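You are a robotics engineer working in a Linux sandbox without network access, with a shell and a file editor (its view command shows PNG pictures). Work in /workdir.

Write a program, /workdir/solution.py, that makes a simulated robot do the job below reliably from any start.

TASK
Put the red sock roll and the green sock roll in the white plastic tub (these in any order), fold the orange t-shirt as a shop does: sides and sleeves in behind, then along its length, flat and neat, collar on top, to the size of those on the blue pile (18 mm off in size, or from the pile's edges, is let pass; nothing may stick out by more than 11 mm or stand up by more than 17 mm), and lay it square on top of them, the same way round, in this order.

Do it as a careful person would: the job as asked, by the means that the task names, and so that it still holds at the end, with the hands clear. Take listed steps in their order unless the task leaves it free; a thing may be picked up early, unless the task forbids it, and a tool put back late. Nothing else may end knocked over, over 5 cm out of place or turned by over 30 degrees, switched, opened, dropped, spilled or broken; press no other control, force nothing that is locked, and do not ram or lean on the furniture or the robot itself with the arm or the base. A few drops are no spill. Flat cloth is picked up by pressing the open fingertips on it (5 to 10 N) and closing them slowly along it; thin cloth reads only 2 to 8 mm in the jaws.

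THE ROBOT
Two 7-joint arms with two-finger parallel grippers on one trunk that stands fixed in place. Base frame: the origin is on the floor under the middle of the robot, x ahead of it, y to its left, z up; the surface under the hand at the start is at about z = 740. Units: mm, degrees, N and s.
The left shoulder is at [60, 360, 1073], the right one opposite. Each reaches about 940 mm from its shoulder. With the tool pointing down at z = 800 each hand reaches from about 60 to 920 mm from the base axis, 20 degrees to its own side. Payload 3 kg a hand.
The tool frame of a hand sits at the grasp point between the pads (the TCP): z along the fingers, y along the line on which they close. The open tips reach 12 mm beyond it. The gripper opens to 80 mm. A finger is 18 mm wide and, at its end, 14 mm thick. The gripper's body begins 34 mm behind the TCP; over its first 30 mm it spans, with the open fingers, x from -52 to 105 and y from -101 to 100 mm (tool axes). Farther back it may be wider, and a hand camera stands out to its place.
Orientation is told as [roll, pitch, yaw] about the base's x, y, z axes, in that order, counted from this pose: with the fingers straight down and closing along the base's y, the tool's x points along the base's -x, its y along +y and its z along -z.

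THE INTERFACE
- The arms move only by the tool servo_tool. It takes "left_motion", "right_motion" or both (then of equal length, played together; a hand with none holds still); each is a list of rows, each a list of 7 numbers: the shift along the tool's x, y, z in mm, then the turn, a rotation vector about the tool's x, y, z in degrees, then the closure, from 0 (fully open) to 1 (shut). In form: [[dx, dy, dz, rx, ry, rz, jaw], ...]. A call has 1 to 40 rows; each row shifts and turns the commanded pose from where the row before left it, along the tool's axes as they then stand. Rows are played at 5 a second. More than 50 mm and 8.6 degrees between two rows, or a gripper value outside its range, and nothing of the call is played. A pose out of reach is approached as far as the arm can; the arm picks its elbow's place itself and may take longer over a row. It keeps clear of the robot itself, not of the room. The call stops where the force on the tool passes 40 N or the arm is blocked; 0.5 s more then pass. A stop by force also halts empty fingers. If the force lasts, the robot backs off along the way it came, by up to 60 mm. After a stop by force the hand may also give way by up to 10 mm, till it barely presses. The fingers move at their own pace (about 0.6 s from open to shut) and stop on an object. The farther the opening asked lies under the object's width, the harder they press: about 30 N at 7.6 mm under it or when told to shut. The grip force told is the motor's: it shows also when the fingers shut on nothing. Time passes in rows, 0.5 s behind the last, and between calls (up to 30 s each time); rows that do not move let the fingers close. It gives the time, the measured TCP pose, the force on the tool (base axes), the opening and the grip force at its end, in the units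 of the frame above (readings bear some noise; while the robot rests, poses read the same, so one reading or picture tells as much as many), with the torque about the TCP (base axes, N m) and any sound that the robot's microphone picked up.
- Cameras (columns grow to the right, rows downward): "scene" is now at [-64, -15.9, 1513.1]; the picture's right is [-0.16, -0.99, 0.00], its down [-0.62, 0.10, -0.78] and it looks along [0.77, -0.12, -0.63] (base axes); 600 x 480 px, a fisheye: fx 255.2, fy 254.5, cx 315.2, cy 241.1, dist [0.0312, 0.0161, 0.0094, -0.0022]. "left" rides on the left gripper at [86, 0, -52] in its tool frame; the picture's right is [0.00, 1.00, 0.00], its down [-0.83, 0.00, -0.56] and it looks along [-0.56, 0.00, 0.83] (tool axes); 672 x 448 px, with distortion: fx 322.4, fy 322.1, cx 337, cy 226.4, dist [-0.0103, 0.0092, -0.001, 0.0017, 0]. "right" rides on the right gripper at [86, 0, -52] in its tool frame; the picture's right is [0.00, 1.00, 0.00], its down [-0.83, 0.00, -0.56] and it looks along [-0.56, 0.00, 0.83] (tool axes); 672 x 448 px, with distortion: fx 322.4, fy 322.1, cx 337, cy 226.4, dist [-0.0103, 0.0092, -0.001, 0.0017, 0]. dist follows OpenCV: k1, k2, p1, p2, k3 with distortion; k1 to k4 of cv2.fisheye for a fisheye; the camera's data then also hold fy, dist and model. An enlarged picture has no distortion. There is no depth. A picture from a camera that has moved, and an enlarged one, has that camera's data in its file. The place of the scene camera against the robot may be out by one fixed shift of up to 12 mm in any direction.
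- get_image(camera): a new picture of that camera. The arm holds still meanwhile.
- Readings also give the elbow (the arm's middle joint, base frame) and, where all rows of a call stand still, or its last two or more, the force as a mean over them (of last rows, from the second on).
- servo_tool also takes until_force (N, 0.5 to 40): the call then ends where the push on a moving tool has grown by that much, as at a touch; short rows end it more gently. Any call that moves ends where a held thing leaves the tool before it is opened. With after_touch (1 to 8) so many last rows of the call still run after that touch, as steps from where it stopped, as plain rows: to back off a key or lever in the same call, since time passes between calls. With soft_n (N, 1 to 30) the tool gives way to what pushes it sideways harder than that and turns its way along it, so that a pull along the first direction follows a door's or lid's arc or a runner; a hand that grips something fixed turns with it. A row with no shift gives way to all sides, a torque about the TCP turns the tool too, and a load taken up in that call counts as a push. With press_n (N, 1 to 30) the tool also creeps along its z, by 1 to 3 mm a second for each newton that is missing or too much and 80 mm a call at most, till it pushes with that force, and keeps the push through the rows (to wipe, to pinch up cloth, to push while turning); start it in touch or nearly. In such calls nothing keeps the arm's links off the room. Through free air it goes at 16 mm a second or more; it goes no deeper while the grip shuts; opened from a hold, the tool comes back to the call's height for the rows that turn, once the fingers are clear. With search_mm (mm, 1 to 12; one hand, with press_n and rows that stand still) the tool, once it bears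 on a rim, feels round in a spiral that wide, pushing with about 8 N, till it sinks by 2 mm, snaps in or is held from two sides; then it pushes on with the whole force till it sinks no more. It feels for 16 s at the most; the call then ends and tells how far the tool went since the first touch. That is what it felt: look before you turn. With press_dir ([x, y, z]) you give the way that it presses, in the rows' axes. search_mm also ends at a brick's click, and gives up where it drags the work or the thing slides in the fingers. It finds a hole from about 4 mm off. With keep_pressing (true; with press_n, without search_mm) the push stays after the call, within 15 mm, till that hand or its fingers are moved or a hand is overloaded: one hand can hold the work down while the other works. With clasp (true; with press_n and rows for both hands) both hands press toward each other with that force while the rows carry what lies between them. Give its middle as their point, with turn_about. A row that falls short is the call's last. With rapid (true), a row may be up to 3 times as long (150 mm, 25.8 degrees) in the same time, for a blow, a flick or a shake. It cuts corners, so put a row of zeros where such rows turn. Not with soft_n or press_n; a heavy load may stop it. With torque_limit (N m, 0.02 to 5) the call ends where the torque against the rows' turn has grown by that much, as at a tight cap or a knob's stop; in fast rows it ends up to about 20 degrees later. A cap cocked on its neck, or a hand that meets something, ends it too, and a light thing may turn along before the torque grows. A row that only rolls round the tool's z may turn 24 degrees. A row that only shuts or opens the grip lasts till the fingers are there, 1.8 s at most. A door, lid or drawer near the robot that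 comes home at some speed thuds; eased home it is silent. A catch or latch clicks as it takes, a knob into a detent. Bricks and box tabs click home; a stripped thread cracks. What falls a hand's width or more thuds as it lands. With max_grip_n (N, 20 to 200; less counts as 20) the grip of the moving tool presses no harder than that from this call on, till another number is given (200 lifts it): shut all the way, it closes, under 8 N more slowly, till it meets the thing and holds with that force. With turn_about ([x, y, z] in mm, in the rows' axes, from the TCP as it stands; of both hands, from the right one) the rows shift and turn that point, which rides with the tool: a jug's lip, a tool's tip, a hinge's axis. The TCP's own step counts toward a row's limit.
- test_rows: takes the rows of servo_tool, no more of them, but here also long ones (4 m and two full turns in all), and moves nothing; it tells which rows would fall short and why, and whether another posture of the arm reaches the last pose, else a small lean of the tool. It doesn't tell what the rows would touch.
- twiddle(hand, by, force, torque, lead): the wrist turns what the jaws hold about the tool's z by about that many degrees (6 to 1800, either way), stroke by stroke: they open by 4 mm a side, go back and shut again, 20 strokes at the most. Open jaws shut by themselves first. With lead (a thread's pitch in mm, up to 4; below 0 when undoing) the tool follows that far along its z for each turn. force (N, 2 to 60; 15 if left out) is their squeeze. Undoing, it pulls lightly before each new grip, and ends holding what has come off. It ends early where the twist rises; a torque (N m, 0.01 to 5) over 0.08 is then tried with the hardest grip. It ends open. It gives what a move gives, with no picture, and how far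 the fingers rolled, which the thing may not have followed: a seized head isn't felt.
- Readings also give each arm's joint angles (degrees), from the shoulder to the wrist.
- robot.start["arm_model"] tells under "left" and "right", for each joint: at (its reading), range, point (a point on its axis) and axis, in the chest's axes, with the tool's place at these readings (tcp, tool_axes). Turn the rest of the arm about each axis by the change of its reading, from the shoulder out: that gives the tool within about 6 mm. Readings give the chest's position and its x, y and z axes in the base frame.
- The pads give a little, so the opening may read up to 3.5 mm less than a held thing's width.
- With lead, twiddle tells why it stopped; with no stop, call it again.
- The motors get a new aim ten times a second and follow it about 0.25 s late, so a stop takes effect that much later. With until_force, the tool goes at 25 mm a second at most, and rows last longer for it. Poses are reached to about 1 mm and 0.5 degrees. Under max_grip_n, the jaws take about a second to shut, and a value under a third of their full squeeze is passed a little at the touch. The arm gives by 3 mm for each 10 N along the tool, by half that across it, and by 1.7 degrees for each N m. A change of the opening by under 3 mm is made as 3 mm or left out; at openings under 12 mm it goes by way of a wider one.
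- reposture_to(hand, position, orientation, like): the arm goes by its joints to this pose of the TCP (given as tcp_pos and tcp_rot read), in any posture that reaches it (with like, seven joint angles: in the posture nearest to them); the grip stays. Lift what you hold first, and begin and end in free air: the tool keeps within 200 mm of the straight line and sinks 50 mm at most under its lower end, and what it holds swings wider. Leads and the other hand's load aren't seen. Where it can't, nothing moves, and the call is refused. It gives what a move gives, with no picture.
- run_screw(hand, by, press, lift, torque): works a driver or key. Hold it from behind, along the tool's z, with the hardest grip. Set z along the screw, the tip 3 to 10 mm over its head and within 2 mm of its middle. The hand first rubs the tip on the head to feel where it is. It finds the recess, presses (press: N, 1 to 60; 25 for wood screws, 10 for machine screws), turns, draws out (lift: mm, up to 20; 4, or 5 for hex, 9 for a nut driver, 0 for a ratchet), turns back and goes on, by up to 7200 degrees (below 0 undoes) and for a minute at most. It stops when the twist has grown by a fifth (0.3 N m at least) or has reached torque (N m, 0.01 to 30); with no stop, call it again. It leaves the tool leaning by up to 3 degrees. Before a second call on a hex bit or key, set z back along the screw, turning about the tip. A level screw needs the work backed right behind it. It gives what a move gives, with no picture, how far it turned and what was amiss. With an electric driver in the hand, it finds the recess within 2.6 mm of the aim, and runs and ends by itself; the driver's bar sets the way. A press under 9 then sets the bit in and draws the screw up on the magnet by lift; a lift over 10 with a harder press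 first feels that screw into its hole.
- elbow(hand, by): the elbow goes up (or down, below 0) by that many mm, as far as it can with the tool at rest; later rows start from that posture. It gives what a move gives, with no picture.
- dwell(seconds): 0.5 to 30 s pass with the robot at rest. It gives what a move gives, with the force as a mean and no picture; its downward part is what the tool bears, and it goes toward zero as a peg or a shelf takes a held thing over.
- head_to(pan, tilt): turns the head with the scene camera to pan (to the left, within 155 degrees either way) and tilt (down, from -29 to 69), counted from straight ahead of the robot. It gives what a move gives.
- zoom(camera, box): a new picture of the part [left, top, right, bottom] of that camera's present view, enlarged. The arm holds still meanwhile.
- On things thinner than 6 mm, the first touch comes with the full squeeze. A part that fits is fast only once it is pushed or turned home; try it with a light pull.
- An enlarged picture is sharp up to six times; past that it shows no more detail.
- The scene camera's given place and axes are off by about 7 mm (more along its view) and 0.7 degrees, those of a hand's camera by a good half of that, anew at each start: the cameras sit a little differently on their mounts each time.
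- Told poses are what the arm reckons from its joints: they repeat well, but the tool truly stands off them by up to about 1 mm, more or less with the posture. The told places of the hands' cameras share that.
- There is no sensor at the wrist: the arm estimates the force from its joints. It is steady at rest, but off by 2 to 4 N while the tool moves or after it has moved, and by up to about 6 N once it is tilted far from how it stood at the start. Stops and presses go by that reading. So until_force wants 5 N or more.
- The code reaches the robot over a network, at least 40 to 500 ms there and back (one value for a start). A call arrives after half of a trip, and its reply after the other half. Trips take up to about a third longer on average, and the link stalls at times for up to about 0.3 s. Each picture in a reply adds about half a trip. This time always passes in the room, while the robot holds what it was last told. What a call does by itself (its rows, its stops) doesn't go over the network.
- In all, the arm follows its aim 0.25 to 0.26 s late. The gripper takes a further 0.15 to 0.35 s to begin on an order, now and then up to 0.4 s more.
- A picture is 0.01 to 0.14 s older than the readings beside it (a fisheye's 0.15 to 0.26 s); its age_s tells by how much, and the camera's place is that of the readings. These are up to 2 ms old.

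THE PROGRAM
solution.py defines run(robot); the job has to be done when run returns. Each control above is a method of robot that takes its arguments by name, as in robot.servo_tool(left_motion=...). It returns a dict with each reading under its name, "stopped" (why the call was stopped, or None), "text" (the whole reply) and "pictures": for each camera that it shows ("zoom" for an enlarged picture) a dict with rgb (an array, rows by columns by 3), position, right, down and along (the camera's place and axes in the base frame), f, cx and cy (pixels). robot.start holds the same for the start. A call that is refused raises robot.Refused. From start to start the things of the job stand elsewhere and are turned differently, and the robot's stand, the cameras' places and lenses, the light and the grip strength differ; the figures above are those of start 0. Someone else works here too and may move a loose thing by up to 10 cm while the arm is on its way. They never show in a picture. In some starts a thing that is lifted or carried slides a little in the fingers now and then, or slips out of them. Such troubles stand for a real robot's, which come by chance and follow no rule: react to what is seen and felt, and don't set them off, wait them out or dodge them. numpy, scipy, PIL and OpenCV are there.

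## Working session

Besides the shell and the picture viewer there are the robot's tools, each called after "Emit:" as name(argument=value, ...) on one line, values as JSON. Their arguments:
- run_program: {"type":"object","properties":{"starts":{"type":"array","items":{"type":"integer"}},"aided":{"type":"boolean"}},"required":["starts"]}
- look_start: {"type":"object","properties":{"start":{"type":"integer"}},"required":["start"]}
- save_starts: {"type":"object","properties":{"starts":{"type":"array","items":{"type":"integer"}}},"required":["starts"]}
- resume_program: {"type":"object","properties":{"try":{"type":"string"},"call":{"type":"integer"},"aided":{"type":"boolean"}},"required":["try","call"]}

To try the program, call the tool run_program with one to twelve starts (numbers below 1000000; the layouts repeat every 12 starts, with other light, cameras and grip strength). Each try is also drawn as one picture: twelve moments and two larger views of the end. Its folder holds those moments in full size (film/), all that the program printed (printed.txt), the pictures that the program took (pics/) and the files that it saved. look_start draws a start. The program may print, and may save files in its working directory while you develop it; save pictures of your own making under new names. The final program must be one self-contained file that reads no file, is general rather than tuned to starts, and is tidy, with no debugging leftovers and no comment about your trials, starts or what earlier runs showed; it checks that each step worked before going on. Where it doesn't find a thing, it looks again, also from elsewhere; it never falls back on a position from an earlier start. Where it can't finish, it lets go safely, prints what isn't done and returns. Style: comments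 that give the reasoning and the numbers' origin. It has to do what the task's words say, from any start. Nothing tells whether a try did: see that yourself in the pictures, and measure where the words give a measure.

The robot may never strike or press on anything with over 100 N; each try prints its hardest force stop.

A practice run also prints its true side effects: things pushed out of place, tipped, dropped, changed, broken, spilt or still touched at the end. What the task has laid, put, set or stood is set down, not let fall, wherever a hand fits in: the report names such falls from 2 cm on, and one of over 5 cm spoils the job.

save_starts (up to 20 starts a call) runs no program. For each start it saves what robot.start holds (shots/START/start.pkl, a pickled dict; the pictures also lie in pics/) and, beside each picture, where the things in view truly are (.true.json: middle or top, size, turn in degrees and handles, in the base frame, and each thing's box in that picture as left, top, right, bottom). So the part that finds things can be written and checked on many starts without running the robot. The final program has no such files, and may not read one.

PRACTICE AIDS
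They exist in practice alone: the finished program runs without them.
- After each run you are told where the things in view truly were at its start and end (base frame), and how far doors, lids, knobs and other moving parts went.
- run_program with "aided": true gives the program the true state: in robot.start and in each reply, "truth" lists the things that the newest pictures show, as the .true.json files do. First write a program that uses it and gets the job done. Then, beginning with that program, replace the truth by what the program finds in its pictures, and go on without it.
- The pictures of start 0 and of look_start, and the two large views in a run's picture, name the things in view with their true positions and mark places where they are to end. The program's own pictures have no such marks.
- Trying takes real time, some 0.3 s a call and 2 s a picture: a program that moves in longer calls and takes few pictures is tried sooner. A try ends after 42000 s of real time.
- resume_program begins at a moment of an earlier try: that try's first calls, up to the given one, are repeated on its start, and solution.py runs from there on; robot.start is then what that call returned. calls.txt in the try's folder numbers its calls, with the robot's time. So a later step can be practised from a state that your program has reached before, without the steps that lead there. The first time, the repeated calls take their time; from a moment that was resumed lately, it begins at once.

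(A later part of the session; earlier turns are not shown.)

```bash
cd /workdir; cat src/h_open.py src/i_fold.py src/x6.py
```

```text
# ---------------------------------------------------------------- opening the shirt out
# The lowest point of a hanging cloth is a corner, and a cloth that is trailed onto the table lies
# with that corner bare at its end. From a cuff it is the opposite corner of the hem. Held by
# those two, the other sleeve hangs free, and its shoulder is on the same side as the hem corner.

DIAGONAL = 520.0                              # cuff to hem corner is 577 mm, less the grips and some slack


def empty_basket(cell):
    """Lift the heap out and trail it onto the table between the pile and the basket."""
    arms = cell.arms
    for height in (53.0, 35.0, 20.0, 20.0, None):
        picture = cell.view("left", cell.boxes["basket"].middle[1], -6.0)
        basket = cell.find("basket", "left", picture)
        cloth = points_of(opened(plan(picture, TABLE + 40, coloured(picture, "orange")) > 0.5, 5))
        cloth = cloth[basket.gap(cloth) < -12]
        if len(cloth) * GRID ** 2 < 400:
            return
        if height is None:
            raise Trouble("the shirt is still in the basket")
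        middle = cloth[np.argmin(np.linalg.norm(cloth - cloth.mean(0), axis=1))]
        along, aside = basket.local(middle)
        middle = basket.middle + np.clip(along, -120, 120) * heading(basket.turn) + np.clip(aside, -65, 65) * across(heading(basket.turn))
        grip = pose(middle, TABLE + height, basket.turn, PINCH)
        begin = max(cell.boxes["pile"].corners()[:, 1].max() + 50, -300.0)
        end = basket.corners()[:, 1].min() - 70
        try:
            arms.must({"left": changed(grip, z=CLEAR), "right": cell.parked("right")}, {"left": grip, "speed": 25},
                      {"left": changed(grip, opening=SHUT)})
            if arms.holds("left"):
                # The heap hangs 250 mm low. It goes down more gently than 45 degrees, so its end trails.
                last = pose((650.0, end), TABLE + 60, 0.0, SHUT)
                carry(cell, {"left": pose(middle, TABLE + 350, 0.0, SHUT)}, {"left": pose((650.0, begin), TABLE + 300, 0.0, SHUT)})
                carry(cell, {"left": pose((650.0, begin + 15), TABLE + 265, 0.0, SHUT)}, {"left": last, "speed": 40}, *release({"left": last}))
        except Trouble as trouble:
            print("heap:", trouble)
            let_go(cell)


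def trail_and_take_end(cell, hand):
    """Hang the shirt from the hand, trail it toward the hand's side and take its end with the other."""
    other, side = OTHER[hand], SIDE[hand]

    def spot(x, y, height):
        return pose((x, 20.0 + y * side), TABLE + height, -55.0 * side, SHUT)

    # The shirt hangs 550 mm low from a corner.
    carry(cell, {hand: changed(cell.arms.at(hand), z=TABLE + 150), other: cell.parked(other)}, {hand: spot(700, -80, 610)}, {hand: spot(720, -110, 590), "rows": 2})
    carry(cell, {hand: spot(670, 30, 470)}, {hand: spot(570, 320, 150), other: cell.viewpoint(other, 20.0 - 120 * side)})
    sight = Sight(cell.picture(other), TABLE + 4, cell.front + 4)
    away = sight.points - cell.arms.at(hand)[:2]
    low = away[:, 1] * side < -60
    if not low.any():
        raise Trouble("the end of the shirt is not in view")
    pinch_tip(cell, other, *sight.tip(unit(away[low][np.argmax(np.linalg.norm(away[low], axis=1))])))


def pair(x, y, span, height, lead=(0.0, 0.0), yaw=85.0):
    """Both shut hands side by side about y. The left one is ahead by lead, in x and in height."""
    return {"left": pose((x + lead[0], y + span / 2), TABLE + height + lead[1], -yaw, SHUT),
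            "right": pose((x, y - span / 2), TABLE + height, yaw, SHUT)}


def draw_apart(cell, place, span):
    """Lift the shirt to place(span). False if it comes taut before the hands are that far apart."""
    arms = cell.arms
    sure = min(np.linalg.norm(arms.at("left")[:3] - arms.at("right")[:3]) + 20, span - 10)
    carry(cell, {h: changed(arms.at(h), z=max(arms.at(h)[2], TABLE + 80)) for h in HANDS}, place(sure))
    return carry(cell, {**place(span), "speed": 5}, until_force=10)


def lay_diagonal(cell):
    """Trail the part below the taut diagonal onto the table, and let the right hand go."""
    # That part hangs 340 mm low. The hands draw it in beyond the table's edge and come back.
    end = {"left": pose((575.0, 250.0), TABLE + 40, -85.0, SHUT), "right": pose((575.0, -170.0), TABLE + 55, 85.0, SHUT)}
    carry(cell, pair(830, 40, DIAGONAL, 375), pair(720, 40, DIAGONAL, 270), pair(470, 40, DIAGONAL, 110), end,
          *release({"right": end["right"]}))


def take_by_side(cell):
    """End with the right hand on a shoulder and the left on the hem corner below it."""
    direction = np.array([0.0, -1.0])
    for attempt in range(7):
        try:
            if not any(cell.arms.holds(h) for h in HANDS):
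                pinch_tip(cell, "right", *find_shirt(cell).tip(direction))
                direction = heading(-90 + 70 * (-1) ** attempt)
            hand = "right" if cell.arms.holds("right") else "left"
            trail_and_take_end(cell, hand)
            if not draw_apart(cell, lambda span: pair(740, 40, span, 420), DIAGONAL):
                # The first grip was not on a corner, but the second is.
                carry(cell, {hand: changed(cell.arms.at(hand), opening=LOOSE)}, {hand: cell.parked(hand)})
                continue
            lay_diagonal(cell)
            sight = Sight(cell.view("right", -30.0), TABLE + 3, cell.front + 4)
            lie, wrong = sight.fit(SLEEVE_PART, 1, 142.0, 45.0), sight.fit(SLEEVE_PART, -1, -142.0, 45.0)
            print("sleeve", lie.origin, lie.turn, lie.misfit, "mirrored", wrong.origin, wrong.turn, wrong.misfit)
            if lie.misfit < min(wrong.misfit, 3.5):
                pinch(cell, right=pinch_pose(cell, "right", lie.at(SHOULDER_GRIP), lie.turn, slack=30.0))
                return
            cell.arms.must(*release({"left": cell.arms.at("left")}), {"left": cell.parked("left")})
            if wrong.misfit < 3.5:            # the left hand had the cuff: begin again from the free sleeve
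                tip = wrong.at(mirrored(CUFF)[1])
                pinch_tip(cell, "right", tip, unit(wrong.at((-200.0, 140.0)) - tip))
        except Trouble as trouble:
            print("opening the shirt:", trouble)
            let_go(cell)
    raise Trouble("the shirt could not be opened out")


def find_shirt(cell):
    """A sight of the whole shirt, wherever it lies on the table."""
    for hand, y in (("right", -120.0), ("left", 150.0), ("right", -400.0), ("left", 400.0)):
        try:
            sight = look(cell, hand, y, TABLE + 6)
        except Trouble:
            continue
        middle = sight.points[:, 1].mean()
        return sight if abs(middle - y) < 120 else look(cell, "left" if middle > 0 else "right", middle, TABLE + 6)
    raise Trouble("the shirt is not on the table")


# ---------------------------------------------------------------- folding
# The shirt lies face up along the table with its collar to the right. Each fold is made the way
# it is done in the air: two hands pinch the ends of the fold's line and lift it, so that the
# part beyond hangs down, and that part is trailed under as the line is laid down again.

FOLD = 107.0                                  # half the pile's width, aside of the middle line
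SHOULDER_GRIP, HEM_GRIP = (FOLD, 44.0), (FOLD, LENGTH - 14)       # a whole finger inside the edge
SIDE_SPAN = HEM_GRIP[1] - SHOULDER_GRIP[1]
SIDE_HANG = CUFF[0][0] + FOLD - RIDGE         # how low the far cuff hangs from a fold's line


def spread(cell, lane, lead):
    """Draw the shirt over the table's front edge, away from the robot, which smooths its near side.

    The left hand is ahead by lead along the cloth if it holds the hem's corner, not the fold's line.
    """
    def at(x, height, slope):
        return pair(x, lane, SIDE_SPAN - 4, height, lead * heading(slope))

    draw_apart(cell, lambda span: pair(620, lane, span, SIDE_HANG + 60, (0.0, lead)), SIDE_SPAN - 4)
    end = at(cell.front + 290, 35, 50)
    carry(cell, at(cell.front - 70, SIDE_HANG + 30, 90), at(cell.front - 70, 230, 90), at(cell.front + 70, 140, 55),
          {**at(cell.front + 250, 80, 45), "speed": 40}, {**end, "speed": 25}, *release(end))


def fold_line(sight, side):
    """The two grips for the fold on the near (-1) or far (1) side, or None if they do not lie bare."""
    top, hem = sight.fit(TOP_PART, side, 90.0, 30.0), sight.fit(HEM_PART, side, 90.0, 30.0)
    grips = top.at(np.multiply(SHOULDER_GRIP, (side, 1))), hem.at(np.multiply(HEM_GRIP, (side, 1)))
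    print("fits", side, top.origin, top.turn, top.misfit, hem.origin, hem.turn, hem.misfit, grips, np.linalg.norm(grips[1] - grips[0]))
    if max(top.misfit, hem.misfit) > 5.5 or not SIDE_SPAN - 90 < np.linalg.norm(grips[1] - grips[0]) < SIDE_SPAN + 30:
        return None
    return top, hem, grips


def pinch_line(cell, right, left):
    ridge = bearing(left - right)
    pinch(cell, right=pinch_pose(cell, "right", right, ridge), left=pinch_pose(cell, "left", left, ridge - 180))


def fold_near_side(cell, lane):
    """Lift the whole shirt by the near fold's line and trail it toward the robot."""
    def at(x, height, speed):
        return {**pair(cell.front + x, lane, SIDE_SPAN, height, yaw=90.0), "speed": speed}

    carry(cell, at(340, SIDE_HANG + 20, ROW_SHIFT), at(380, SIDE_HANG + 15, 20))
    end = at(30 + RIDGE, 10, 25)
    carry(cell, at(340, 265, 32), at(170, 80, 36), end, *release(end))


def fold_far_side(cell, right, left, width):
    """Raise the far fold's line like a lid over the near fold, and tuck the far side under it."""
    arms = cell.arms
    pinch_line(cell, right, left)
    held, inward = {h: arms.at(h) for h in HANDS}, across(unit(left - right))

    def at(way, height, speed):
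        return {**{h: changed(p, xy=p[:2] + way * inward, z=TABLE + height) for h, p in held.items()}, "speed": speed}

    carry(cell, at(35, 60, 35), at(100, 135, 40), at(175, 170, 35))
    end = at(RIDGE + 2, 10, 22)
    carry(cell, at(172, 146, 25), at(110, 66, 30), end, *release(end))


def fold_onto_pile(cell, far, near):
    """Lift the strip by its middle, turn it and trail both halves onto the pile, the collar's on top."""
    arms, pile = cell.arms, cell.boxes["pile"]
    turn, span = bearing(far - near), np.linalg.norm(far - near)
    # The wrists pass each other only if the near hand leans back.
    pinch(cell, left=touching(pose(far, TABLE, turn - 180, PINCH)), right=touching(pose(near, TABLE, turn, PINCH, 20 * heading(turn))))

    def at(middle, z, angle, speed):
        half = span / 2 * heading(angle)
        return {"left": pose(middle + half, z, angle - 180, SHUT), "right": pose(middle - half, z, angle, SHUT, 20 * heading(angle)), "speed": speed}

    def over(along, height, speed):
        return at(pile.middle + (along + 4) * heading(pile.turn), pile.top + height, pile.turn + 90, speed)

    hang, here = LENGTH / 2 - RIDGE, (far + near) / 2
    top = over(130, hang + 30, 40)
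    way = [at(here + (top["left"][:2] / 2 + top["right"][:2] / 2 - here) * k, pile.top + hang + 30, turn + (pile.turn + 90 - turn) * k, 40)
           for k in np.linspace(0, 1, 5)]
    carry(cell, *way)
    end = over(-120 + RIDGE + 2, 14, 22)
    carry(cell, over(135, hang, 15), over(0, 80, 30), end, *release(end))
def run(robot):
    cell = Cell(robot); arms = cell.arms
    try:
        cell.survey()
        put_socks_away(cell)
        print("socks done")
        empty_basket(cell)
        home = dict(cell.boxes); basket = home["basket"]
        print("heap done", basket.middle, basket.turn, basket.length)
        b = cell.move_basket(basket.moved((890 + basket.length / 2, max(basket.middle[1], 240)), 0.0)); print("basket", b.middle, b.turn)
        edge = table_edges(cell.view("left", 250))[1]
        hem = min(edge - 25, max(360, home["pile"].corners()[:, 1].max() + 20 + LENGTH)); lane = hem - 14 - SIDE_SPAN / 2; print("edge", edge, "lane", lane)
        take_by_side(cell)
        spread(cell, lane, 55.0)
        sight = look(cell, "left", lane - 20); found = fold_line(sight, -1)
        if not found: raise Trouble("near side")
        pinch_line(cell, *found[2]); fold_near_side(cell, lane)
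        sight = look(cell, "left", lane - 20); found = fold_line(sight, 1)
        if not found: raise Trouble("far side")
        top, hem, grips = found
        lie = Lie(top.origin, bearing(hem.at((0, LENGTH)) - top.origin)); e = sight.edge(lie, -1, 60, LENGTH - 20); print("fold 1", lie.origin, lie.turn, e)
        fold_far_side(cell, lie.at((e[0] + 212, lie.pattern(grips[0])[1])), lie.at((e[1] + 212, lie.pattern(grips[1])[1])), 212)
        sight = look(cell, "left", lane - 20, TABLE + 6)
        e0, e1 = sight.edge(lie, -1, 60, LENGTH - 20), sight.edge(lie, 1, 60, LENGTH - 20)
        P = lie.pattern(sight.points); mid = (e0 + e1).mean() / 2; P = P[np.abs(P[:, 0] - mid) < 70]; ends = np.percentile(P[:, 1], [0.1, 99.5])
        print("strip", e0, e1, e1 - e0, ends)
        pile = cell.find("pile", "right")
        goal = pile.moved((665, sight.points[:, 1].min() - 20 - 107), 0.0)
        if goal.middle[1] > pile.middle[1] + 25:
            pile = cell.move_pile(goal)
        print("pile", goal.middle, pile.middle, pile.turn)
        cell.travel(right=pose((540, lane - 150), CLEAR + 60, 0, PINCH, (20, 0)), left=pose((760, lane + 100), CLEAR + 60, -180, PINCH))
        fold_onto_pile(cell, lie.at((e1.mean() - 14, ends.mean() + 2)), lie.at((e0.mean() + 20, ends.mean() + 2)))
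        sight = look(cell, "right", pile.middle[1], pile.top + 12)
        b = box_round(sight.points, 0); print("packet", b.middle, b.turn, b.length, b.width)
        cell.travel(right=pose(pile.middle + (-20, -150), TABLE + 200, 90)); cell.picture("right")
        cell.travel(right=pose(pile.middle + (-120, 0), TABLE + 130, 0, OPEN, (30, 0))); cell.picture("right")
        b = cell.move_basket(basket); print("basket", b.middle, b.turn)
        if abs(pile.middle[1] - home["pile"].middle[1]) > 25:
            cell.boxes["full pile"] = pile; b = cell.move_pile(home["pile"], "full pile"); print("back", b.middle, b.turn, home["pile"].middle, home["pile"].turn)
    except Trouble as t:
        print("TROUBLE", t)
        robot.get_image(camera="scene")
```

```bash
cd /workdir; cat src/c_vision.py src/d_cell.py
```

```text
# ---------------------------------------------------------------- seeing
# Pictures are redrawn as plans: views from straight above of a level plane, GRID mm to a pixel,
# with the far side up and the robot's left on the left.

GRID = 1.5
PLAN_X = 1270.0 - GRID * np.arange(560)
PLAN_Y = 750.0 - GRID * np.arange(1060)


def project(picture, points):
    """Column and row at which points of the base frame appear in a picture."""
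    d = np.asarray(points, float) - picture["position"]
    depth = np.maximum(d @ picture["along"], 1e-6)
    x, y = d @ picture["right"] / depth, d @ picture["down"] / depth
    if picture.get("model") == "fisheye":
        r = np.hypot(x, y) + 1e-9
        t, k = np.arctan(r), picture["dist"]
        s = t * (1 + k[0] * t ** 2 + k[1] * t ** 4 + k[2] * t ** 6 + k[3] * t ** 8) / r
        x, y = x * s, y * s
    elif "dist" in picture:
        k1, k2, p1, p2, k3 = picture["dist"]
        r2 = np.minimum(x * x + y * y, 4.0)
        s = 1 + k1 * r2 + k2 * r2 ** 2 + k3 * r2 ** 3
        x, y = (x * s + 2 * p1 * x * y + p2 * (r2 + 2 * x * x), y * s + p1 * (r2 + 2 * y * y) + 2 * p2 * x * y)
    return picture["cx"] + picture["f"] * x, picture["cy"] + picture.get("fy", picture["f"]) * y


def to_base(rows, columns):
    return np.stack([PLAN_X[0] - GRID * np.asarray(rows), PLAN_Y[0] - GRID * np.asarray(columns)], -1)


def to_plan(points):
    """Column and row in a plan of flat points."""
    points = np.asarray(points, float)
    return np.stack([(PLAN_Y[0] - points[..., 1]) / GRID, (PLAN_X[0] - points[..., 0]) / GRID], -1)


def plan(picture, z, layer):
    """A layer (an array the size of the picture) redrawn on the level plane at height z."""
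    grid = np.stack(np.broadcast_arrays(PLAN_X[:, None], PLAN_Y[None, :], z), -1).astype(np.float32)
    u, v = project(picture, grid)
    return cv2.remap(layer, u.astype(np.float32), v.astype(np.float32), cv2.INTER_LINEAR)


def unhidden(picture):
    """Pixels of a hand camera that its own open fingers, low on both sides, cannot cover."""
    v, u = np.indices(picture["rgb"].shape[:2])
    down, aside = (v - picture["cy"]) / picture["f"], np.abs(u - picture["cx"]) / picture["f"]
    return (down < 0.245) | (aside < 0.32) | (aside > 0.4 + down)


def tints(picture):
    """Log red/green, log blue/green and log brightness, each less that of the wooden top.

    Ratios do not change in a shadow, and taking the wood's off removes the camera's colour cast.
    """
    logs = np.log(cv2.GaussianBlur(picture["rgb"], (0, 0), 0.7).astype(np.float32) + 3)
    t = np.dstack([logs[..., 0] - logs[..., 1], logs[..., 2] - logs[..., 1], logs[..., 1]])
    # The wood is sought among the pixels that show the plane of the top within the arms' reach.
    # Under all casts its ratios lie near 0.22 and -0.33, so the search starts there.
    u, v = project(picture, np.mgrid[560:1100:6, -450:350:6, TABLE:TABLE + 1].reshape(3, -1).T)
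    seen = (u >= 0) & (u < t.shape[1]) & (v >= 0) & (v < t.shape[0])
    some, wood = t[v[seen].astype(int), u[seen].astype(int)], np.array([0.22, -0.33, 4.8])
    for spread in (0.13, 0.09, 0.06):
        near = (np.abs(some[:, :2] - wood[:2]).max(1) < spread) & (some[:, 2] > 4.0)
        if near.sum() > 50:
            wood = np.median(some[near], axis=0)
    return t - wood.astype(np.float32)


def coloured(picture, colour):
    """Mask of a colour. The bounds lie about half way between its tints and the wood's (0, 0)."""
    red, blue, light = np.moveaxis(tints(picture), -1, 0)
    if colour == "orange":                    # tints about (0.16, -0.41)
        mask = (red - blue > 0.27) & (blue < -0.14) & (red > -0.02) & (red < 0.45) & (light > -2.0)
    elif colour == "red":                     # (0.73, 0.23)
        mask = (red > 0.42) & (light > -1.8)
    elif colour == "green":                   # (-0.66, -0.15)
        mask = (red < -0.3) & (blue < 0.12) & (red + blue < -0.35) & (light > -1.8)
    elif colour == "blue":                    # (-0.48, 0.6), against grey as well
        mask = (blue - red > 0.72) & (blue > 0.35)
    elif colour == "wood":
        mask = (np.abs(red) < 0.13) & (np.abs(blue) < 0.14) & (light > -1.0)
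    else:                                     # white or grey, (-0.2, 0.25)
        mask = (blue - red > 0.2) & (blue - red < 0.72) & (blue > 0.08) & (light > -1.6)
    return mask.astype(np.float32)


def patches(mask, least):
    """The connected patches of a plan mask with at least that area (mm2), largest first."""
    count, labels, stats, _ = cv2.connectedComponentsWithStats(mask.astype(np.uint8), connectivity=4)
    order = sorted(range(1, count), key=lambda k: -stats[k, cv2.CC_STAT_AREA])
    return [labels == k for k in order if stats[k, cv2.CC_STAT_AREA] * GRID ** 2 >= least]


def points_of(mask):
    return to_base(*np.nonzero(mask))


def opened(mask, size):
    disc = cv2.getStructuringElement(cv2.MORPH_ELLIPSE, (size, size))
    return cv2.morphologyEx(mask.astype(np.uint8), cv2.MORPH_OPEN, disc) > 0


def box_round(points, top):
    middle, (a, b), turn = cv2.minAreaRect(points.astype(np.float32))
    return Box(middle, wrap(turn if a >= b else turn + 90, 180), max(a, b) + GRID, min(a, b) + GRID, top)


# colour, the lowest and highest level of its outline, its top, and its rough length and width
THINGS = {
    "red sock roll": ("red", 754.0, 770.0, 785.0, 66.0, 46.0),
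    "green sock roll": ("green", 754.0, 770.0, 785.0, 66.0, 46.0),
    "tub": ("grey", 750.0, 785.0, 785.0, 182.0, 129.0),
    "basket": ("grey", 750.0, 800.0, 800.0, 310.0, 234.0),
    "pile": ("blue", 750.0, 776.0, 781.0, 226.0, 205.0),
    "full pile": ("blue", 750.0, 790.0, 781.0, 240.0, 214.0),
}
# What lies in or on a thing belongs to its footprint.
CONTENTS = {"basket": ("orange",), "tub": ("red", "green"), "full pile": ("orange",)}


def find_box(picture, name):
    """The footprint of a thing that is wholly in view, or None.

    Redrawn at its top's height, a thing's sides smear toward the camera; redrawn at its foot's,
    away from it. What both plans share is the footprint.
    """
    colour, low, high, top, length, width = THINGS[name]
    mask, clear = coloured(picture, colour), unhidden(picture).astype(np.float32)
    for content in CONTENTS.get(name, ()):
        mask = np.maximum(mask, cv2.dilate(coloured(picture, content), np.ones((5, 5))))
    shared = (plan(picture, low, mask * clear) > 0.5) & (plan(picture, high, mask * clear) > 0.5)
    unseen = cv2.dilate((plan(picture, high, clear) < 0.5).astype(np.uint8), np.ones((5, 5))) > 0
    for patch in patches(opened(shared, 3), 0.45 * length * width):
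        box = box_round(points_of(patch), top)
        # A thing that touches the edge of the view may be cut off, so its size must fit closely.
        allowed = 0.06 if (patch & unseen).any() else 0.25
        if max(abs(box.length / length - 1), abs(box.width / width - 1)) < allowed:
            return box
    return None


def table_edges(picture):
    """The least x and the greatest y of the top, as far as the picture shows it."""
    top = points_of(patches(opened(plan(picture, TABLE, coloured(picture, "wood")) > 0.5, 7), 0.0)[0])
    return np.percentile(top[:, 0], 0.3) - GRID, np.percentile(top[top[:, 0] < 900, 1], 99.7) + GRID


def remounted(picture, error):
    """The picture's camera data corrected by a mount error (shift in mm, turn in degrees; tool axes)."""
    tool = picture["tool"]
    turn = tool @ Rotation.from_rotvec(error[3:], degrees=True).as_matrix() @ tool.T
    return dict(picture, position=picture["position"] + tool @ error[:3],
                **{axis: turn @ picture[axis] for axis in ("right", "down", "along")})


def wood_grain(picture):
    """The grain of the bare top in the plan, and where it can be trusted."""
    t = tints(picture)
    bare = (np.abs(t[..., :2]).max(-1) < 0.16) & unhidden(picture)
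    bare = cv2.morphologyEx(bare.astype(np.uint8), cv2.MORPH_CLOSE, np.ones((3, 3)))
    light = plan(picture, TABLE, np.ascontiguousarray(t[..., 2]))
    trusted = cv2.erode((plan(picture, TABLE, bare.astype(np.float32)) > 0.9).astype(np.uint8), np.ones((13, 13)))
    return (cv2.GaussianBlur(light, (0, 0), 0.8) - cv2.GaussianBlur(light, (0, 0), 4.0)) * trusted, trusted


def grain_matches(first, second, half=22, search=18):
    """Pairs of flat points that show the same spot of grain in two plans, with how sharply they fit."""
    (grain, trusted), (other, also) = first, second
    share = cv2.blur((trusted & also).astype(np.float32), (2 * half + 1, 2 * half + 1))
    edge, pairs = half + search, []
    for i in range(edge, share.shape[0] - edge, half):
        for j in range(edge, share.shape[1] - edge, half):
            if share[i, j] < 0.9:
                continue
            score = cv2.matchTemplate(other[i - edge:i + edge + 1, j - edge:j + edge + 1],
                                      grain[i - half:i + half + 1, j - half:j + half + 1], cv2.TM_CCORR_NORMED)
            r, c = np.unravel_index(np.argmax(score), score.shape)
            if score[r, c] < 0.4 or min(r, c) == 0 or max(r, c) == 2 * search:
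                continue
            # A parabola through the peak gives its place between pixels and its sharpness.
            before, after = np.array([score[r - 1, c], score[r, c - 1]]), np.array([score[r + 1, c], score[r, c + 1]])
            bend = 2 * score[r, c] - before - after + 1e-6
            shift = np.array([r, c]) - search + (after - before) / (2 * bend)
            pairs.append((to_base(i, j), to_base(i + shift[0], j + shift[1]), np.sqrt(bend)))
    return pairs


def mount_errors(pictures):
    """Each hand camera's error on its mount, from views of the top with the wrists turned differently.

    The told places are off by about 4 mm and 0.4 degrees, which is over 10 mm on the table. The
    true mounts are those with which all views put each spot of grain in the same place.
    """
    part = {"left": slice(0, 6), "right": slice(6, 12)}
    likely = np.tile([4.0] * 3 + [0.4] * 3, 2)
    errors = np.zeros(12)
    for search in (18, 5):
        views = [remounted(p, errors[part[p["hand"]]]) for p in pictures]
        grains = [wood_grain(v) for v in views]
        links = []
        for a in range(len(views)):
            for b in range(a):
                pairs = grain_matches(grains[a], grains[b], search=search)
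                if pairs:
                    here, there, weight = map(np.array, zip(*pairs))
                    rays = [(np.c_[flat, np.full(len(flat), TABLE)] - views[k]["position"]) @ camera_axes(views[k])
                            for k, flat in ((a, here), (b, there))]
                    links.append((a, b, *rays, weight))
        if not links:
            break

        def misfit(trial):
            cameras = [remounted(p, trial[part[p["hand"]]]) for p in pictures]
            rest = [(on_table(cameras[a], ra) - on_table(cameras[b], rb)) * w * 3 for a, b, ra, rb, w in links]
            return np.concatenate([r.ravel() for r in rest] + [trial / likely])

        errors = least_squares(misfit, errors, loss="cauchy" if search < 10 else "soft_l1", x_scale=likely).x
    return {hand: errors[part[hand]] for hand in HANDS}


def camera_axes(picture):
    return np.stack([picture["right"], picture["down"], picture["along"]], 1)


def on_table(picture, rays):
    rays = rays @ camera_axes(picture).T
    return picture["position"][:2] + rays[:, :2] * ((TABLE - picture["position"][2]) / rays[:, 2:])


# ---------------------------------------------------------------- the work place

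CLEAR = TABLE + 115                           # tips at this height pass over all that is on the table


class Cell:
    """The robot at its table: its arms, its corrected cameras and what it has found there."""

    def __init__(self, robot):
        self.robot = robot
        self.arms = Arms(robot)
        self.errors = {h: np.zeros(6) for h in HANDS}
        self.boxes = {}
        self.front = None

    def picture(self, hand):
        raw = self.robot.get_image(camera=hand)["pictures"][hand]
        return remounted(dict(raw, hand=hand, tool=tool_axes(self.arms.at(hand))), self.errors[hand])

    def parked(self, hand):
        """High on the hand's own side, out of the other's way."""
        return pose((500.0, 540.0 * SIDE[hand]), TABLE + 290)

    def viewpoint(self, hand, y, lean=-10.0):
        """Leaned back a little at this height, the camera sees from the table's front edge to x = 930."""
        y = np.clip(y * SIDE[hand], -100.0, 680.0) * SIDE[hand]
        return pose((670.0, y), TABLE + 363, lean=(lean, 0.0))

    def travel(self, **goals):
        """Take empty hands to poses in free air, rising first where they are low."""
        here = {h: self.arms.at(h) for h in goals}
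        low = {h: changed(p, z=CLEAR) for h, p in here.items() if p[2] < CLEAR - 5}
        self.arms.must(*([low] if low else []), goals)

    def view(self, hand, y, lean=-10.0):
        goals, other = {hand: self.viewpoint(hand, y, lean)}, OTHER[hand]
        if abs(self.arms.at(other)[1] - goals[hand][1]) < 330 and not self.arms.holds(other):
            goals[other] = self.parked(other)
        self.travel(**goals)
        return self.picture(hand)

    def find(self, name, hand, picture=None):
        """Look for a thing: in the picture at hand, where it was last seen, then along the table."""
        box = find_box(picture, name) if picture else None
        places = [(hand, self.boxes[name].middle[1])] if name in self.boxes else []
        places += [(h, y * SIDE[h]) for h in (hand, OTHER[hand]) for y in (330.0, 130.0, 530.0)]
        for h, y in places:
            far = name == "tub" or name in self.boxes and self.boxes[name].middle[0] > 850
            for lean in (14.0, 26.0) if far else (-6.0, -16.0):
                box = box or find_box(self.view(h, y, lean), name)
        if box is None:
            raise Trouble("the %s was not found" % name)
        self.boxes[name] = box
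        return box

    def survey(self):
        """Calibrate both hand cameras on the bare middle of the table, then find its edges and the things."""
        pictures = []
        for hand in HANDS:
            side = SIDE[hand]
            for goal in (pose((640.0, 130.0 * side), TABLE + 358, 0.0, lean=(-10.0, 0.0)),
                         pose((660.0, 60.0 * side), TABLE + 218, -90.0 * side),
                         pose((705.0, 40.0 * side), TABLE + 248, -180.0 * side, lean=(25.0, 0.0))):
                self.arms.must({hand: goal, OTHER[hand]: self.parked(OTHER[hand])})
                pictures.append(self.picture(hand))
        self.errors = mount_errors(pictures)
        self.front = table_edges(remounted(pictures[0], self.errors["left"]))[0]
        self.travel(**{h: self.viewpoint(h, 350.0 * SIDE[h], -6.0) for h in HANDS})
        self.find("basket", "left", self.picture("left"))
        self.find("pile", "right", self.picture("right"))

    def obstacles(self):
        return [self.boxes[name] for name in ("basket", "pile", "tub") if name in self.boxes]

    def slide(self, name, hand, goal, contact):
        """Slide a thing to the place of the box goal, and look where it came to stand.

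        contact(box, play) is the hand's pose against the box, or that many mm short of it. Both
        open fingers bear on the thing, 94 mm apart, so that it takes the hand's turn as well.
        """
        box = self.boxes[name]
        start = contact(box, 22.0)
        self.travel(**{hand: changed(start, z=CLEAR)})
        if self.arms.go({hand: changed(start, z=box.top + 12), "speed": 30}, {hand: start, "speed": 14}):
            self.arms.go({hand: contact(box, 0.0), "speed": 11}, {hand: contact(goal, 0.0), "speed": 24}, {hand: contact(goal, 14.0)})
            self.boxes[name] = goal
        return self.find(name, hand)

    def move_basket(self, goal):
        """Push the empty basket away by its near wall, or draw it back by the inside of that wall."""
        def contact(box, play):
            # Half a finger is 9 mm. The tips reach 22 mm below the rim, so the body stays above it.
            beyond = -9 - play if pushing else 14 + play
            return pose(box.middle + (beyond - box.length / 2) * heading(box.turn), box.top - 22, box.turn)

        pushing = goal.middle[0] > self.boxes["basket"].middle[0]
        return self.slide("basket", "left", goal, contact)

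    def move_pile(self, goal, name="pile"):
        """Push the pile sideways by its lower shirt, which carries what lies on it."""
        def contact(box, play):
            # The folded shirts narrow toward the fold, so their sides slant by about 4 degrees.
            # The lean keeps all but the tips off the upper layers.
            inward = way * across(heading(box.turn - 4 * way))
            return pose(box.middle - (112 + play) * inward, TABLE + 11, box.turn + 90 - 4 * way, OPEN, (15 if way > 0 else 25) * inward)

        way = np.sign(goal.middle[1] - self.boxes[name].middle[1])
        return self.slide(name, "right", goal, contact)
```

```bash
cd /workdir; cat src/e_socks.py src/f_outline.py src/spy.py build.sh mont.py; ls runs/009_start4 runs/009_start4/pics runs/009_start4/film
```

```text
# ---------------------------------------------------------------- socks
# The tub stands at the end of the arm's reach. The hand gets there only leaning outward, and it
# can lean only with its camera on the far side. So a roll is taken across its width with that
# lean, turned to point away from the robot and set down in one half of the tub.

SOCKS = ("red sock roll", "green sock roll")
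SOCK_SLOT = 35.0                              # half a roll and some play from the tub's middle
SOCK_FREE = 60.0                              # a roll is 53 mm wide when the jaws stop squeezing it
SOCK_OFFSET = 6.0                             # gripped this far toward its near end, for reach
SOCK_LEAN = 26.0


def over_tub(cell, hand, opening):
    """Look down into the tub from above its near side, and note where it stands now.

    A held roll hides the lower half of the picture. What is left spans 210 mm of the table, so
    a tub that was moved may take a second look from farther out or in.
    """
    tub = cell.boxes["tub"]
    out = unit(tub.middle - shoulder(hand)[:2])
    for short in (120.0, 60.0, 180.0, 230.0):
        cell.travel(**{hand: pose(tub.middle - short * out, TABLE + 310, bearing(out) - 180 * SIDE[hand], opening, 25 * out)})
        picture = cell.picture(hand)
        seen = find_box(picture, "tub")
        if seen:
            cell.boxes["tub"] = seen
            return picture
    raise Trouble("the tub is out of sight")


def socks_in_tub(cell, picture):
    """The middles of the rolls that lie in the tub."""
    inside = {}
    for name in SOCKS:
        points = points_of(opened(plan(picture, TABLE + 30, coloured(picture, THINGS[name][0])) > 0.5, 3))
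        # A wall or the other roll may hide much of a roll, whose outline has 3000 mm2.
        if len(points) * GRID ** 2 > 500 and cell.boxes["tub"].gap(np.median(points, axis=0)) < -8:
            inside[name] = np.median(points, axis=0)
    return inside


def take_sock(cell, hand, name):
    arms = cell.arms
    sock = cell.find(name, hand)
    for _ in range(4):
        # The camera looks along the roll. It goes to the side that needs the least winding of the wrist.
        yaw = min((sock.turn + k * 180 for k in range(-2, 3)), key=lambda y: abs(y + 100 * SIDE[hand]))
        toward = -heading(yaw)
        cell.travel(**{hand: pose(sock.middle - 50 * toward, TABLE + 125, yaw, OPEN, 12 * toward)})
        # A last look from close by, in case the roll was moved while the arm was on its way.
        again = find_box(cell.picture(hand), name)
        if again is None or np.linalg.norm(again.middle - sock.middle) > 8 or abs(wrap(again.turn - sock.turn, 180)) > 12:
            sock = cell.boxes[name] = again or cell.find(name, hand)
            continue
        pile = cell.boxes["pile"]
        level = pile.top if pile.gap(again.middle) < 0 else TABLE
        grips = [pose(again.middle - SOCK_OFFSET * toward, level + 15, yaw, 76.0, lean * toward)
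                 for lean in np.arange(SOCK_LEAN, -1.0, -2.0)]
        grip = next((p for p in grips if clearance(p, cell.obstacles()) >= 5), grips[-1])
        arms.must({hand: changed(grip, z=grip[2] + 50)})
        if arms.go({hand: grip, "speed": 10}, until_force=10):
            arms.go({hand: changed(grip, opening=SHUT)})
        arms.go({hand: changed(arms.at(hand), z=grip[2] + 100), "speed": 30})
        return arms.holds(hand) and arms.width(hand) > 12
    return False


def set_sock_down(cell, hand, taken):
    """Set the held roll in the half of the tub that is free. Returns without it if it was lost."""
    arms = cell.arms
    over_tub(cell, hand, SHUT)
    tub = cell.boxes["tub"]
    along = heading(tub.turn)
    out = across(along) * np.sign(across(along) @ (tub.middle - shoulder(hand)[:2]))
    slots = [tub.middle + s * SOCK_SLOT * along for s in (-1, 1)]
    slot = max(slots, key=lambda s: min([np.linalg.norm(s - t) for t in taken] or [np.linalg.norm(s - shoulder(hand)[:2])]))
    # The tub is 119 mm wide inside and the roll 64 mm long, so the roll may lie 12 mm short of the middle.
    spot = pose(slot - (12 + SOCK_OFFSET) * out, TABLE + 19, arms.at(hand)[3], SHUT, SOCK_LEAN * out)
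    spot[3] += wrap(bearing(-out) - spot[3])
    # With more lean the gripper's body comes down to the rim, and the roll is let go some mm higher.
    spot[2] += max(0.0, tub.top + 2 - body_points(reachable(hand, spot))[:, 2].min())
    arms.must({hand: changed(spot, z=TABLE + 100)}, {hand: changed(spot, z=TABLE + 68), "speed": 20})
    if arms.holds(hand):
        arms.go({hand: spot, "speed": 8}, until_force=7)
        arms.go({hand: changed(arms.at(hand), opening=SOCK_FREE)})
    arms.must({hand: changed(arms.at(hand), z=CLEAR), "speed": 25})


def put_socks_away(cell, hand="right"):
    cell.find("tub", hand)
    inside = {}
    for _ in range(7):
        left_out = [name for name in SOCKS if name not in inside]
        if not left_out:
            return
        try:
            if take_sock(cell, hand, left_out[0]):
                set_sock_down(cell, hand, list(inside.values()))
        except Trouble as trouble:
            print("socks:", trouble)
        if cell.arms.holds(hand):
            raise Trouble("no way to set the %s down" % left_out[0])
        inside = socks_in_tub(cell, over_tub(cell, hand, OPEN))
    raise Trouble("the sock rolls are not both in the tub")


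# ---------------------------------------------------------------- the shirt's outline
# Points of the flat shirt are given as (aside, down): mm from its middle line and from the line
# through the collar's tips. The figures are measured on pictures of the shirt lying flat.

NECK = [(0, 18), (30, 13), (57, 0), (69, 11)]
SHOULDER = [(152, 44), (215, 80)]
CUFF = [(273, 127), (222, 212)]
HALF_WIDTH, LENGTH = 180.0, 485.0


def mirrored(points):
    return [(-aside, down) for aside, down in reversed(points)]


# Stretches of the outline, all running round the shirt the same way, for the side with aside > 0.
TOP_PART = mirrored(NECK[1:]) + NECK + SHOULDER
SLEEVE_PART = NECK + SHOULDER + CUFF
HEM_PART = [(HALF_WIDTH, LENGTH - 140), (HALF_WIDTH, LENGTH), (HALF_WIDTH - 170, LENGTH)]


class Lie:
    """How a flat part of the shirt lies: where its pattern's origin is, and the bearing of "down"."""

    def __init__(self, origin, turn, misfit=0.0):
        self.origin, self.turn, self.misfit = np.asarray(origin, float), turn, misfit

    def at(self, points):
        points = np.asarray(points, float)
        return self.origin + points[..., 1:] * heading(self.turn) - points[..., :1] * across(heading(self.turn))

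    def pattern(self, points):
        d = np.asarray(points, float) - self.origin
        return np.stack([-d @ across(heading(self.turn)), d @ heading(self.turn)], -1)


class Sight:
    """The shirt as one picture shows it on the level plane at height z."""

    def __init__(self, picture, z, front):
        self.picture = picture
        found = patches(opened(plan(picture, z, coloured(picture, "orange")) > 0.5, 3), 2500.0)
        if not found:
            raise Trouble("the shirt is not in view")
        self.mask = found[0]
        self.points = points_of(self.mask)
        # Where the cloth hangs over the table's edge or leaves the picture, its outline tells nothing.
        shown = plan(picture, z, unhidden(picture).astype(np.float32)) > 0.9
        self.known = (cv2.erode(shown.astype(np.uint8), np.ones((5, 5))) > 0) & (PLAN_X[:, None] > front)
        depth = [cv2.distanceTransform(m.astype(np.uint8), cv2.DIST_L2, 5) for m in (~self.mask, self.mask)]
        self.outside = GRID * (depth[0] - depth[1] + self.mask - 0.5)
        contours = cv2.findContours(self.mask.astype(np.uint8), cv2.RETR_EXTERNAL, cv2.CHAIN_APPROX_NONE)[0]
        columns, rows = max(contours, key=len)[:, 0].T
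        self.rim = to_base(rows, columns)[self.known[rows, columns]]

    def _errors(self, points, wanted, order):
        """By how much points are farther out of the cloth than wanted. Unseen ones count as 6 mm."""
        columns, rows = np.moveaxis(to_plan(points), -1, 0)
        error = map_coordinates(self.outside, [rows, columns], order=order, mode="nearest") - wanted
        return np.where(map_coordinates(self.known, [rows, columns], order=0), error, 6.0)

    def fit(self, part, side, turn, leeway):
        """The lie at which a stretch of the pattern, on that side (1 or -1), best follows the outline.

        Probes 4 mm inside and outside of the stretch are tried all along the outline and at all
        turns within the leeway, and the best tries are refined. The misfit is their mean error in mm.
        """
        corners = np.array(part, float)
        run = np.r_[0.0, np.cumsum(np.linalg.norm(np.diff(corners, axis=0), axis=1))]
        line = np.stack([np.interp(np.arange(0.0, run[-1], 8.0), run, c) for c in corners.T], 1)
        step = np.gradient(line, axis=0)
        outward = np.c_[step[:, 1], -step[:, 0]] / np.linalg.norm(step, axis=1)[:, None]
        probes = np.vstack([line + 4 * outward, line - 4 * outward]) * (side, 1)
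        wanted = np.repeat([4.0, -4.0], len(line))
        anchor = line[len(line) // 2] * (side, 1)
        tries = []
        for angle in np.arange(turn - leeway, turn + leeway + 1, 5.0):
            shape = Lie((0, 0), angle).at(probes - anchor)
            cost = np.minimum(np.abs(self._errors(self.rim[::3, None] + shape, wanted, 0)), 12).mean(1)
            tries.append((cost.min(), *self.rim[::3][cost.argmin()], angle))
        lies = []
        for _, *guess in sorted(tries)[:3]:
            best = least_squares(lambda g: self._errors(Lie(g[:2], g[2]).at(probes - anchor), wanted, 1), guess,
                                 loss="cauchy", f_scale=2.0, x_scale=(1, 1, 0.4), max_nfev=20)
            lies.append(Lie(Lie(best.x[:2], best.x[2]).at(-anchor), best.x[2], np.minimum(np.abs(best.fun), 12).mean()))
        return min(lies, key=lambda lie: lie.misfit)

    def tip(self, direction):
        """The shirt's farthest point that way, and the direction from it into the cloth."""
        reach = self.points @ direction
        tip = self.points[reach > reach.max() - 3].mean(0)
        return tip, unit(self.points[np.linalg.norm(self.points - tip, axis=1) < 45].mean(0) - tip)

    def edge(self, lie, side, begin, end):
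        """How far aside, at those two distances down, the straight line along one long edge runs."""
        aside, down = lie.pattern(self.points).T
        steps = np.arange(begin, end, 10.0)
        bands = [(d + 5, (side * aside[(down >= d) & (down < d + 10)]).max()) for d in steps if ((down >= d) & (down < d + 10)).any()]
        at, reach = np.array(bands).T
        line = least_squares(lambda k: np.interp(at, (begin, end), k) - reach, [np.median(reach)] * 2, loss="cauchy", f_scale=2.0)
        return side * line.x


import time as _time
_LOG = open("log.txt", "a")
def print(*a):
    _LOG.write(" ".join(str(x) for x in a) + "\n"); _LOG.flush()
np.set_printoptions(precision=1, suppress=True, linewidth=200)
PEEK = True
class Spy:
    def __init__(self, robot):
        self._r = robot; self.start = robot.start; self.Refused = robot.Refused; self._t = robot.start["time"]; self._n = 0; self._w = _time.time()
    def __getattr__(self, name):
        def call(**k):
            r = getattr(self._r, name)(**k); self._n += 1
            s = "  #%d %s t=%.1f(+%.1f) w=%.0f" % (self._n, name[:5], r.get("time", self._t), r.get("time", self._t) - self._t, _time.time() - self._w); self._t = r.get("time", self._t)
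            if name == "servo_tool":
                s += " %dr " % len(k.get("left_motion") or k.get("right_motion")) + " ".join(n for n in k if "motion" not in n)
                for h in HANDS:
                    if h + "_motion" in k:
                        s += " %s%s%s w%.1f F%s" % (h[0].upper(), np.round(r[h + "_tcp_pos"]).astype(int), np.round(r[h + "_tcp_rot"]).astype(int), r[h + "_width"], np.round(r[h + "_ft_force"]).astype(int))
                s += " " + " ".join(l[:170] for l in r["text"].split("\n") if not l.startswith(("time", "left_", "right_", "chest", "head", "left joints", "right joints", "truth")))
            elif name in ("get_image", "zoom"):
                s += " " + k["camera"]
                for t in r.get("truth") or []:
                    if "orange" in t.get("name", "") and t["lies_open"] != 0.19: s += " TRUTH %s top %d open %.2f" % (np.array(t["own_corners"] + [t["neck"]]).astype(int).tolist(), t["top_z"], t["lies_open"])
            print(s)
            if PEEK and name == "servo_tool" and not set(k) & {"press_n"} and any(0.8 < r[h + "_width"] < 14 and r[h + "_tcp_pos"][2] > 880 for h in HANDS):
                self.zoom(camera="scene", box=[165, 70, 465, 370])
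            return r
        return call
_run = run
def run(robot):
    try:
        spy = Spy(robot)
        if PEEK and robot.start['time'] == 0: spy.head_to(pan=3, tilt=35)
        _run(spy)
    except Exception:
        import traceback; print(traceback.format_exc()); raise
#!/bin/sh
# build.sh tail.py [more]  -> dev solution with logging
cd /workdir; cat src/[a-y]_*.py "$@" src/spy.py > solution.py; python3 -m py_compile solution.py
import sys
from PIL import Image, ImageDraw
def mont(files,out,cols=3,w=None,labels=None):
    ims=[Image.open(f).convert('RGB') if isinstance(f,str) else Image.fromarray(f) for f in files]
    if w: ims=[i.resize((w,int(i.height*w/i.width)),Image.LANCZOS) for i in ims]
    W=max(i.width for i in ims);H=max(i.height for i in ims)
    rows=(len(ims)+cols-1)//cols
    M=Image.new('RGB',(W*cols,H*rows))
    for k,i in enumerate(ims):
        M.paste(i,((k%cols)*W,(k//cols)*H))
        t=labels[k] if labels else (files[k].split('/')[-1] if isinstance(files[k],str) else str(k))
        ImageDraw.Draw(M).text(((k%cols)*W+3,(k//cols)*H+3),t,fill=(255,255,0))
    M.save(out)
if __name__=='__main__':
    mont(sys.argv[4:],sys.argv[1],int(sys.argv[2]),int(sys.argv[3]) or None)
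runs/009_start4:
calls.txt
film
film.png
log.txt
pics
printed.txt
solution.py

runs/009_start4/film:
00_0s.png
01_23s.png
02_44s.png
03_64s.png
04_81s.png
05_107s.png
06_121s.png
07_149s.png
08_176s.png
09_208s.png
10_246s.png
11_268s.png

runs/009_start4/pics:
000_left.json
000_left.png
000_right.json
000_right.png
000_scene.json
000_scene.png
003_left.json
003_left.png
006_left.json
006_left.png
008_left.json
008_left.png
011_right.json
011_right.png
013_right.json
013_right.png
016_right.json
016_right.png
019_left.json
019_left.png
020_right.json
020_right.png
022_right.json
022_right.png
024_right.json
024_right.png
027_right.json
027_right.png
034_right.json
034_right.png
042_right.json
042_right.png
045_right.json
045_right.png
047_right.json
047_right.png
055_right.json
055_right.png
063_right.json
063_right.png
065_left.json
065_left.png
069_zoom.json
069_zoom.png
073_left.json
073_left.png
080_left.json
080_left.png
082_left.json
082_left.png
084_right.json
084_right.png
090_zoom.json
090_zoom.png
092_zoom.json
092_zoom.png
093_left.json
093_left.png
096_zoom.json
096_zoom.png
099_zoom.json
099_zoom.png
102_zoom.json
102_zoom.png
106_right.json
106_right.png
109_right.json
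109_right.png
111_left.json
111_left.png
114_right.json
114_right.png
116_left.json
116_left.png
121_right.json
121_right.png
123_left.json
123_left.png
125_right.json
125_right.png
128_left.json
128_left.png
132_right.json
132_right.png
134_left.json
134_left.png
137_right.json
137_right.png
139_left.json
139_left.png
144_right.json
144_right.png
146_left.json
146_left.png
148_right.json
148_right.png
150_left.json
150_left.png
155_right.json
155_right.png
157_left.json
157_left.png
159_right.json
159_right.png
162_left.json
162_left.png
166_right.json
166_right.png
168_left.json
168_left.png
171_right.json
171_right.png
173_left.json
173_left.png
176_scene.json
176_scene.png
```

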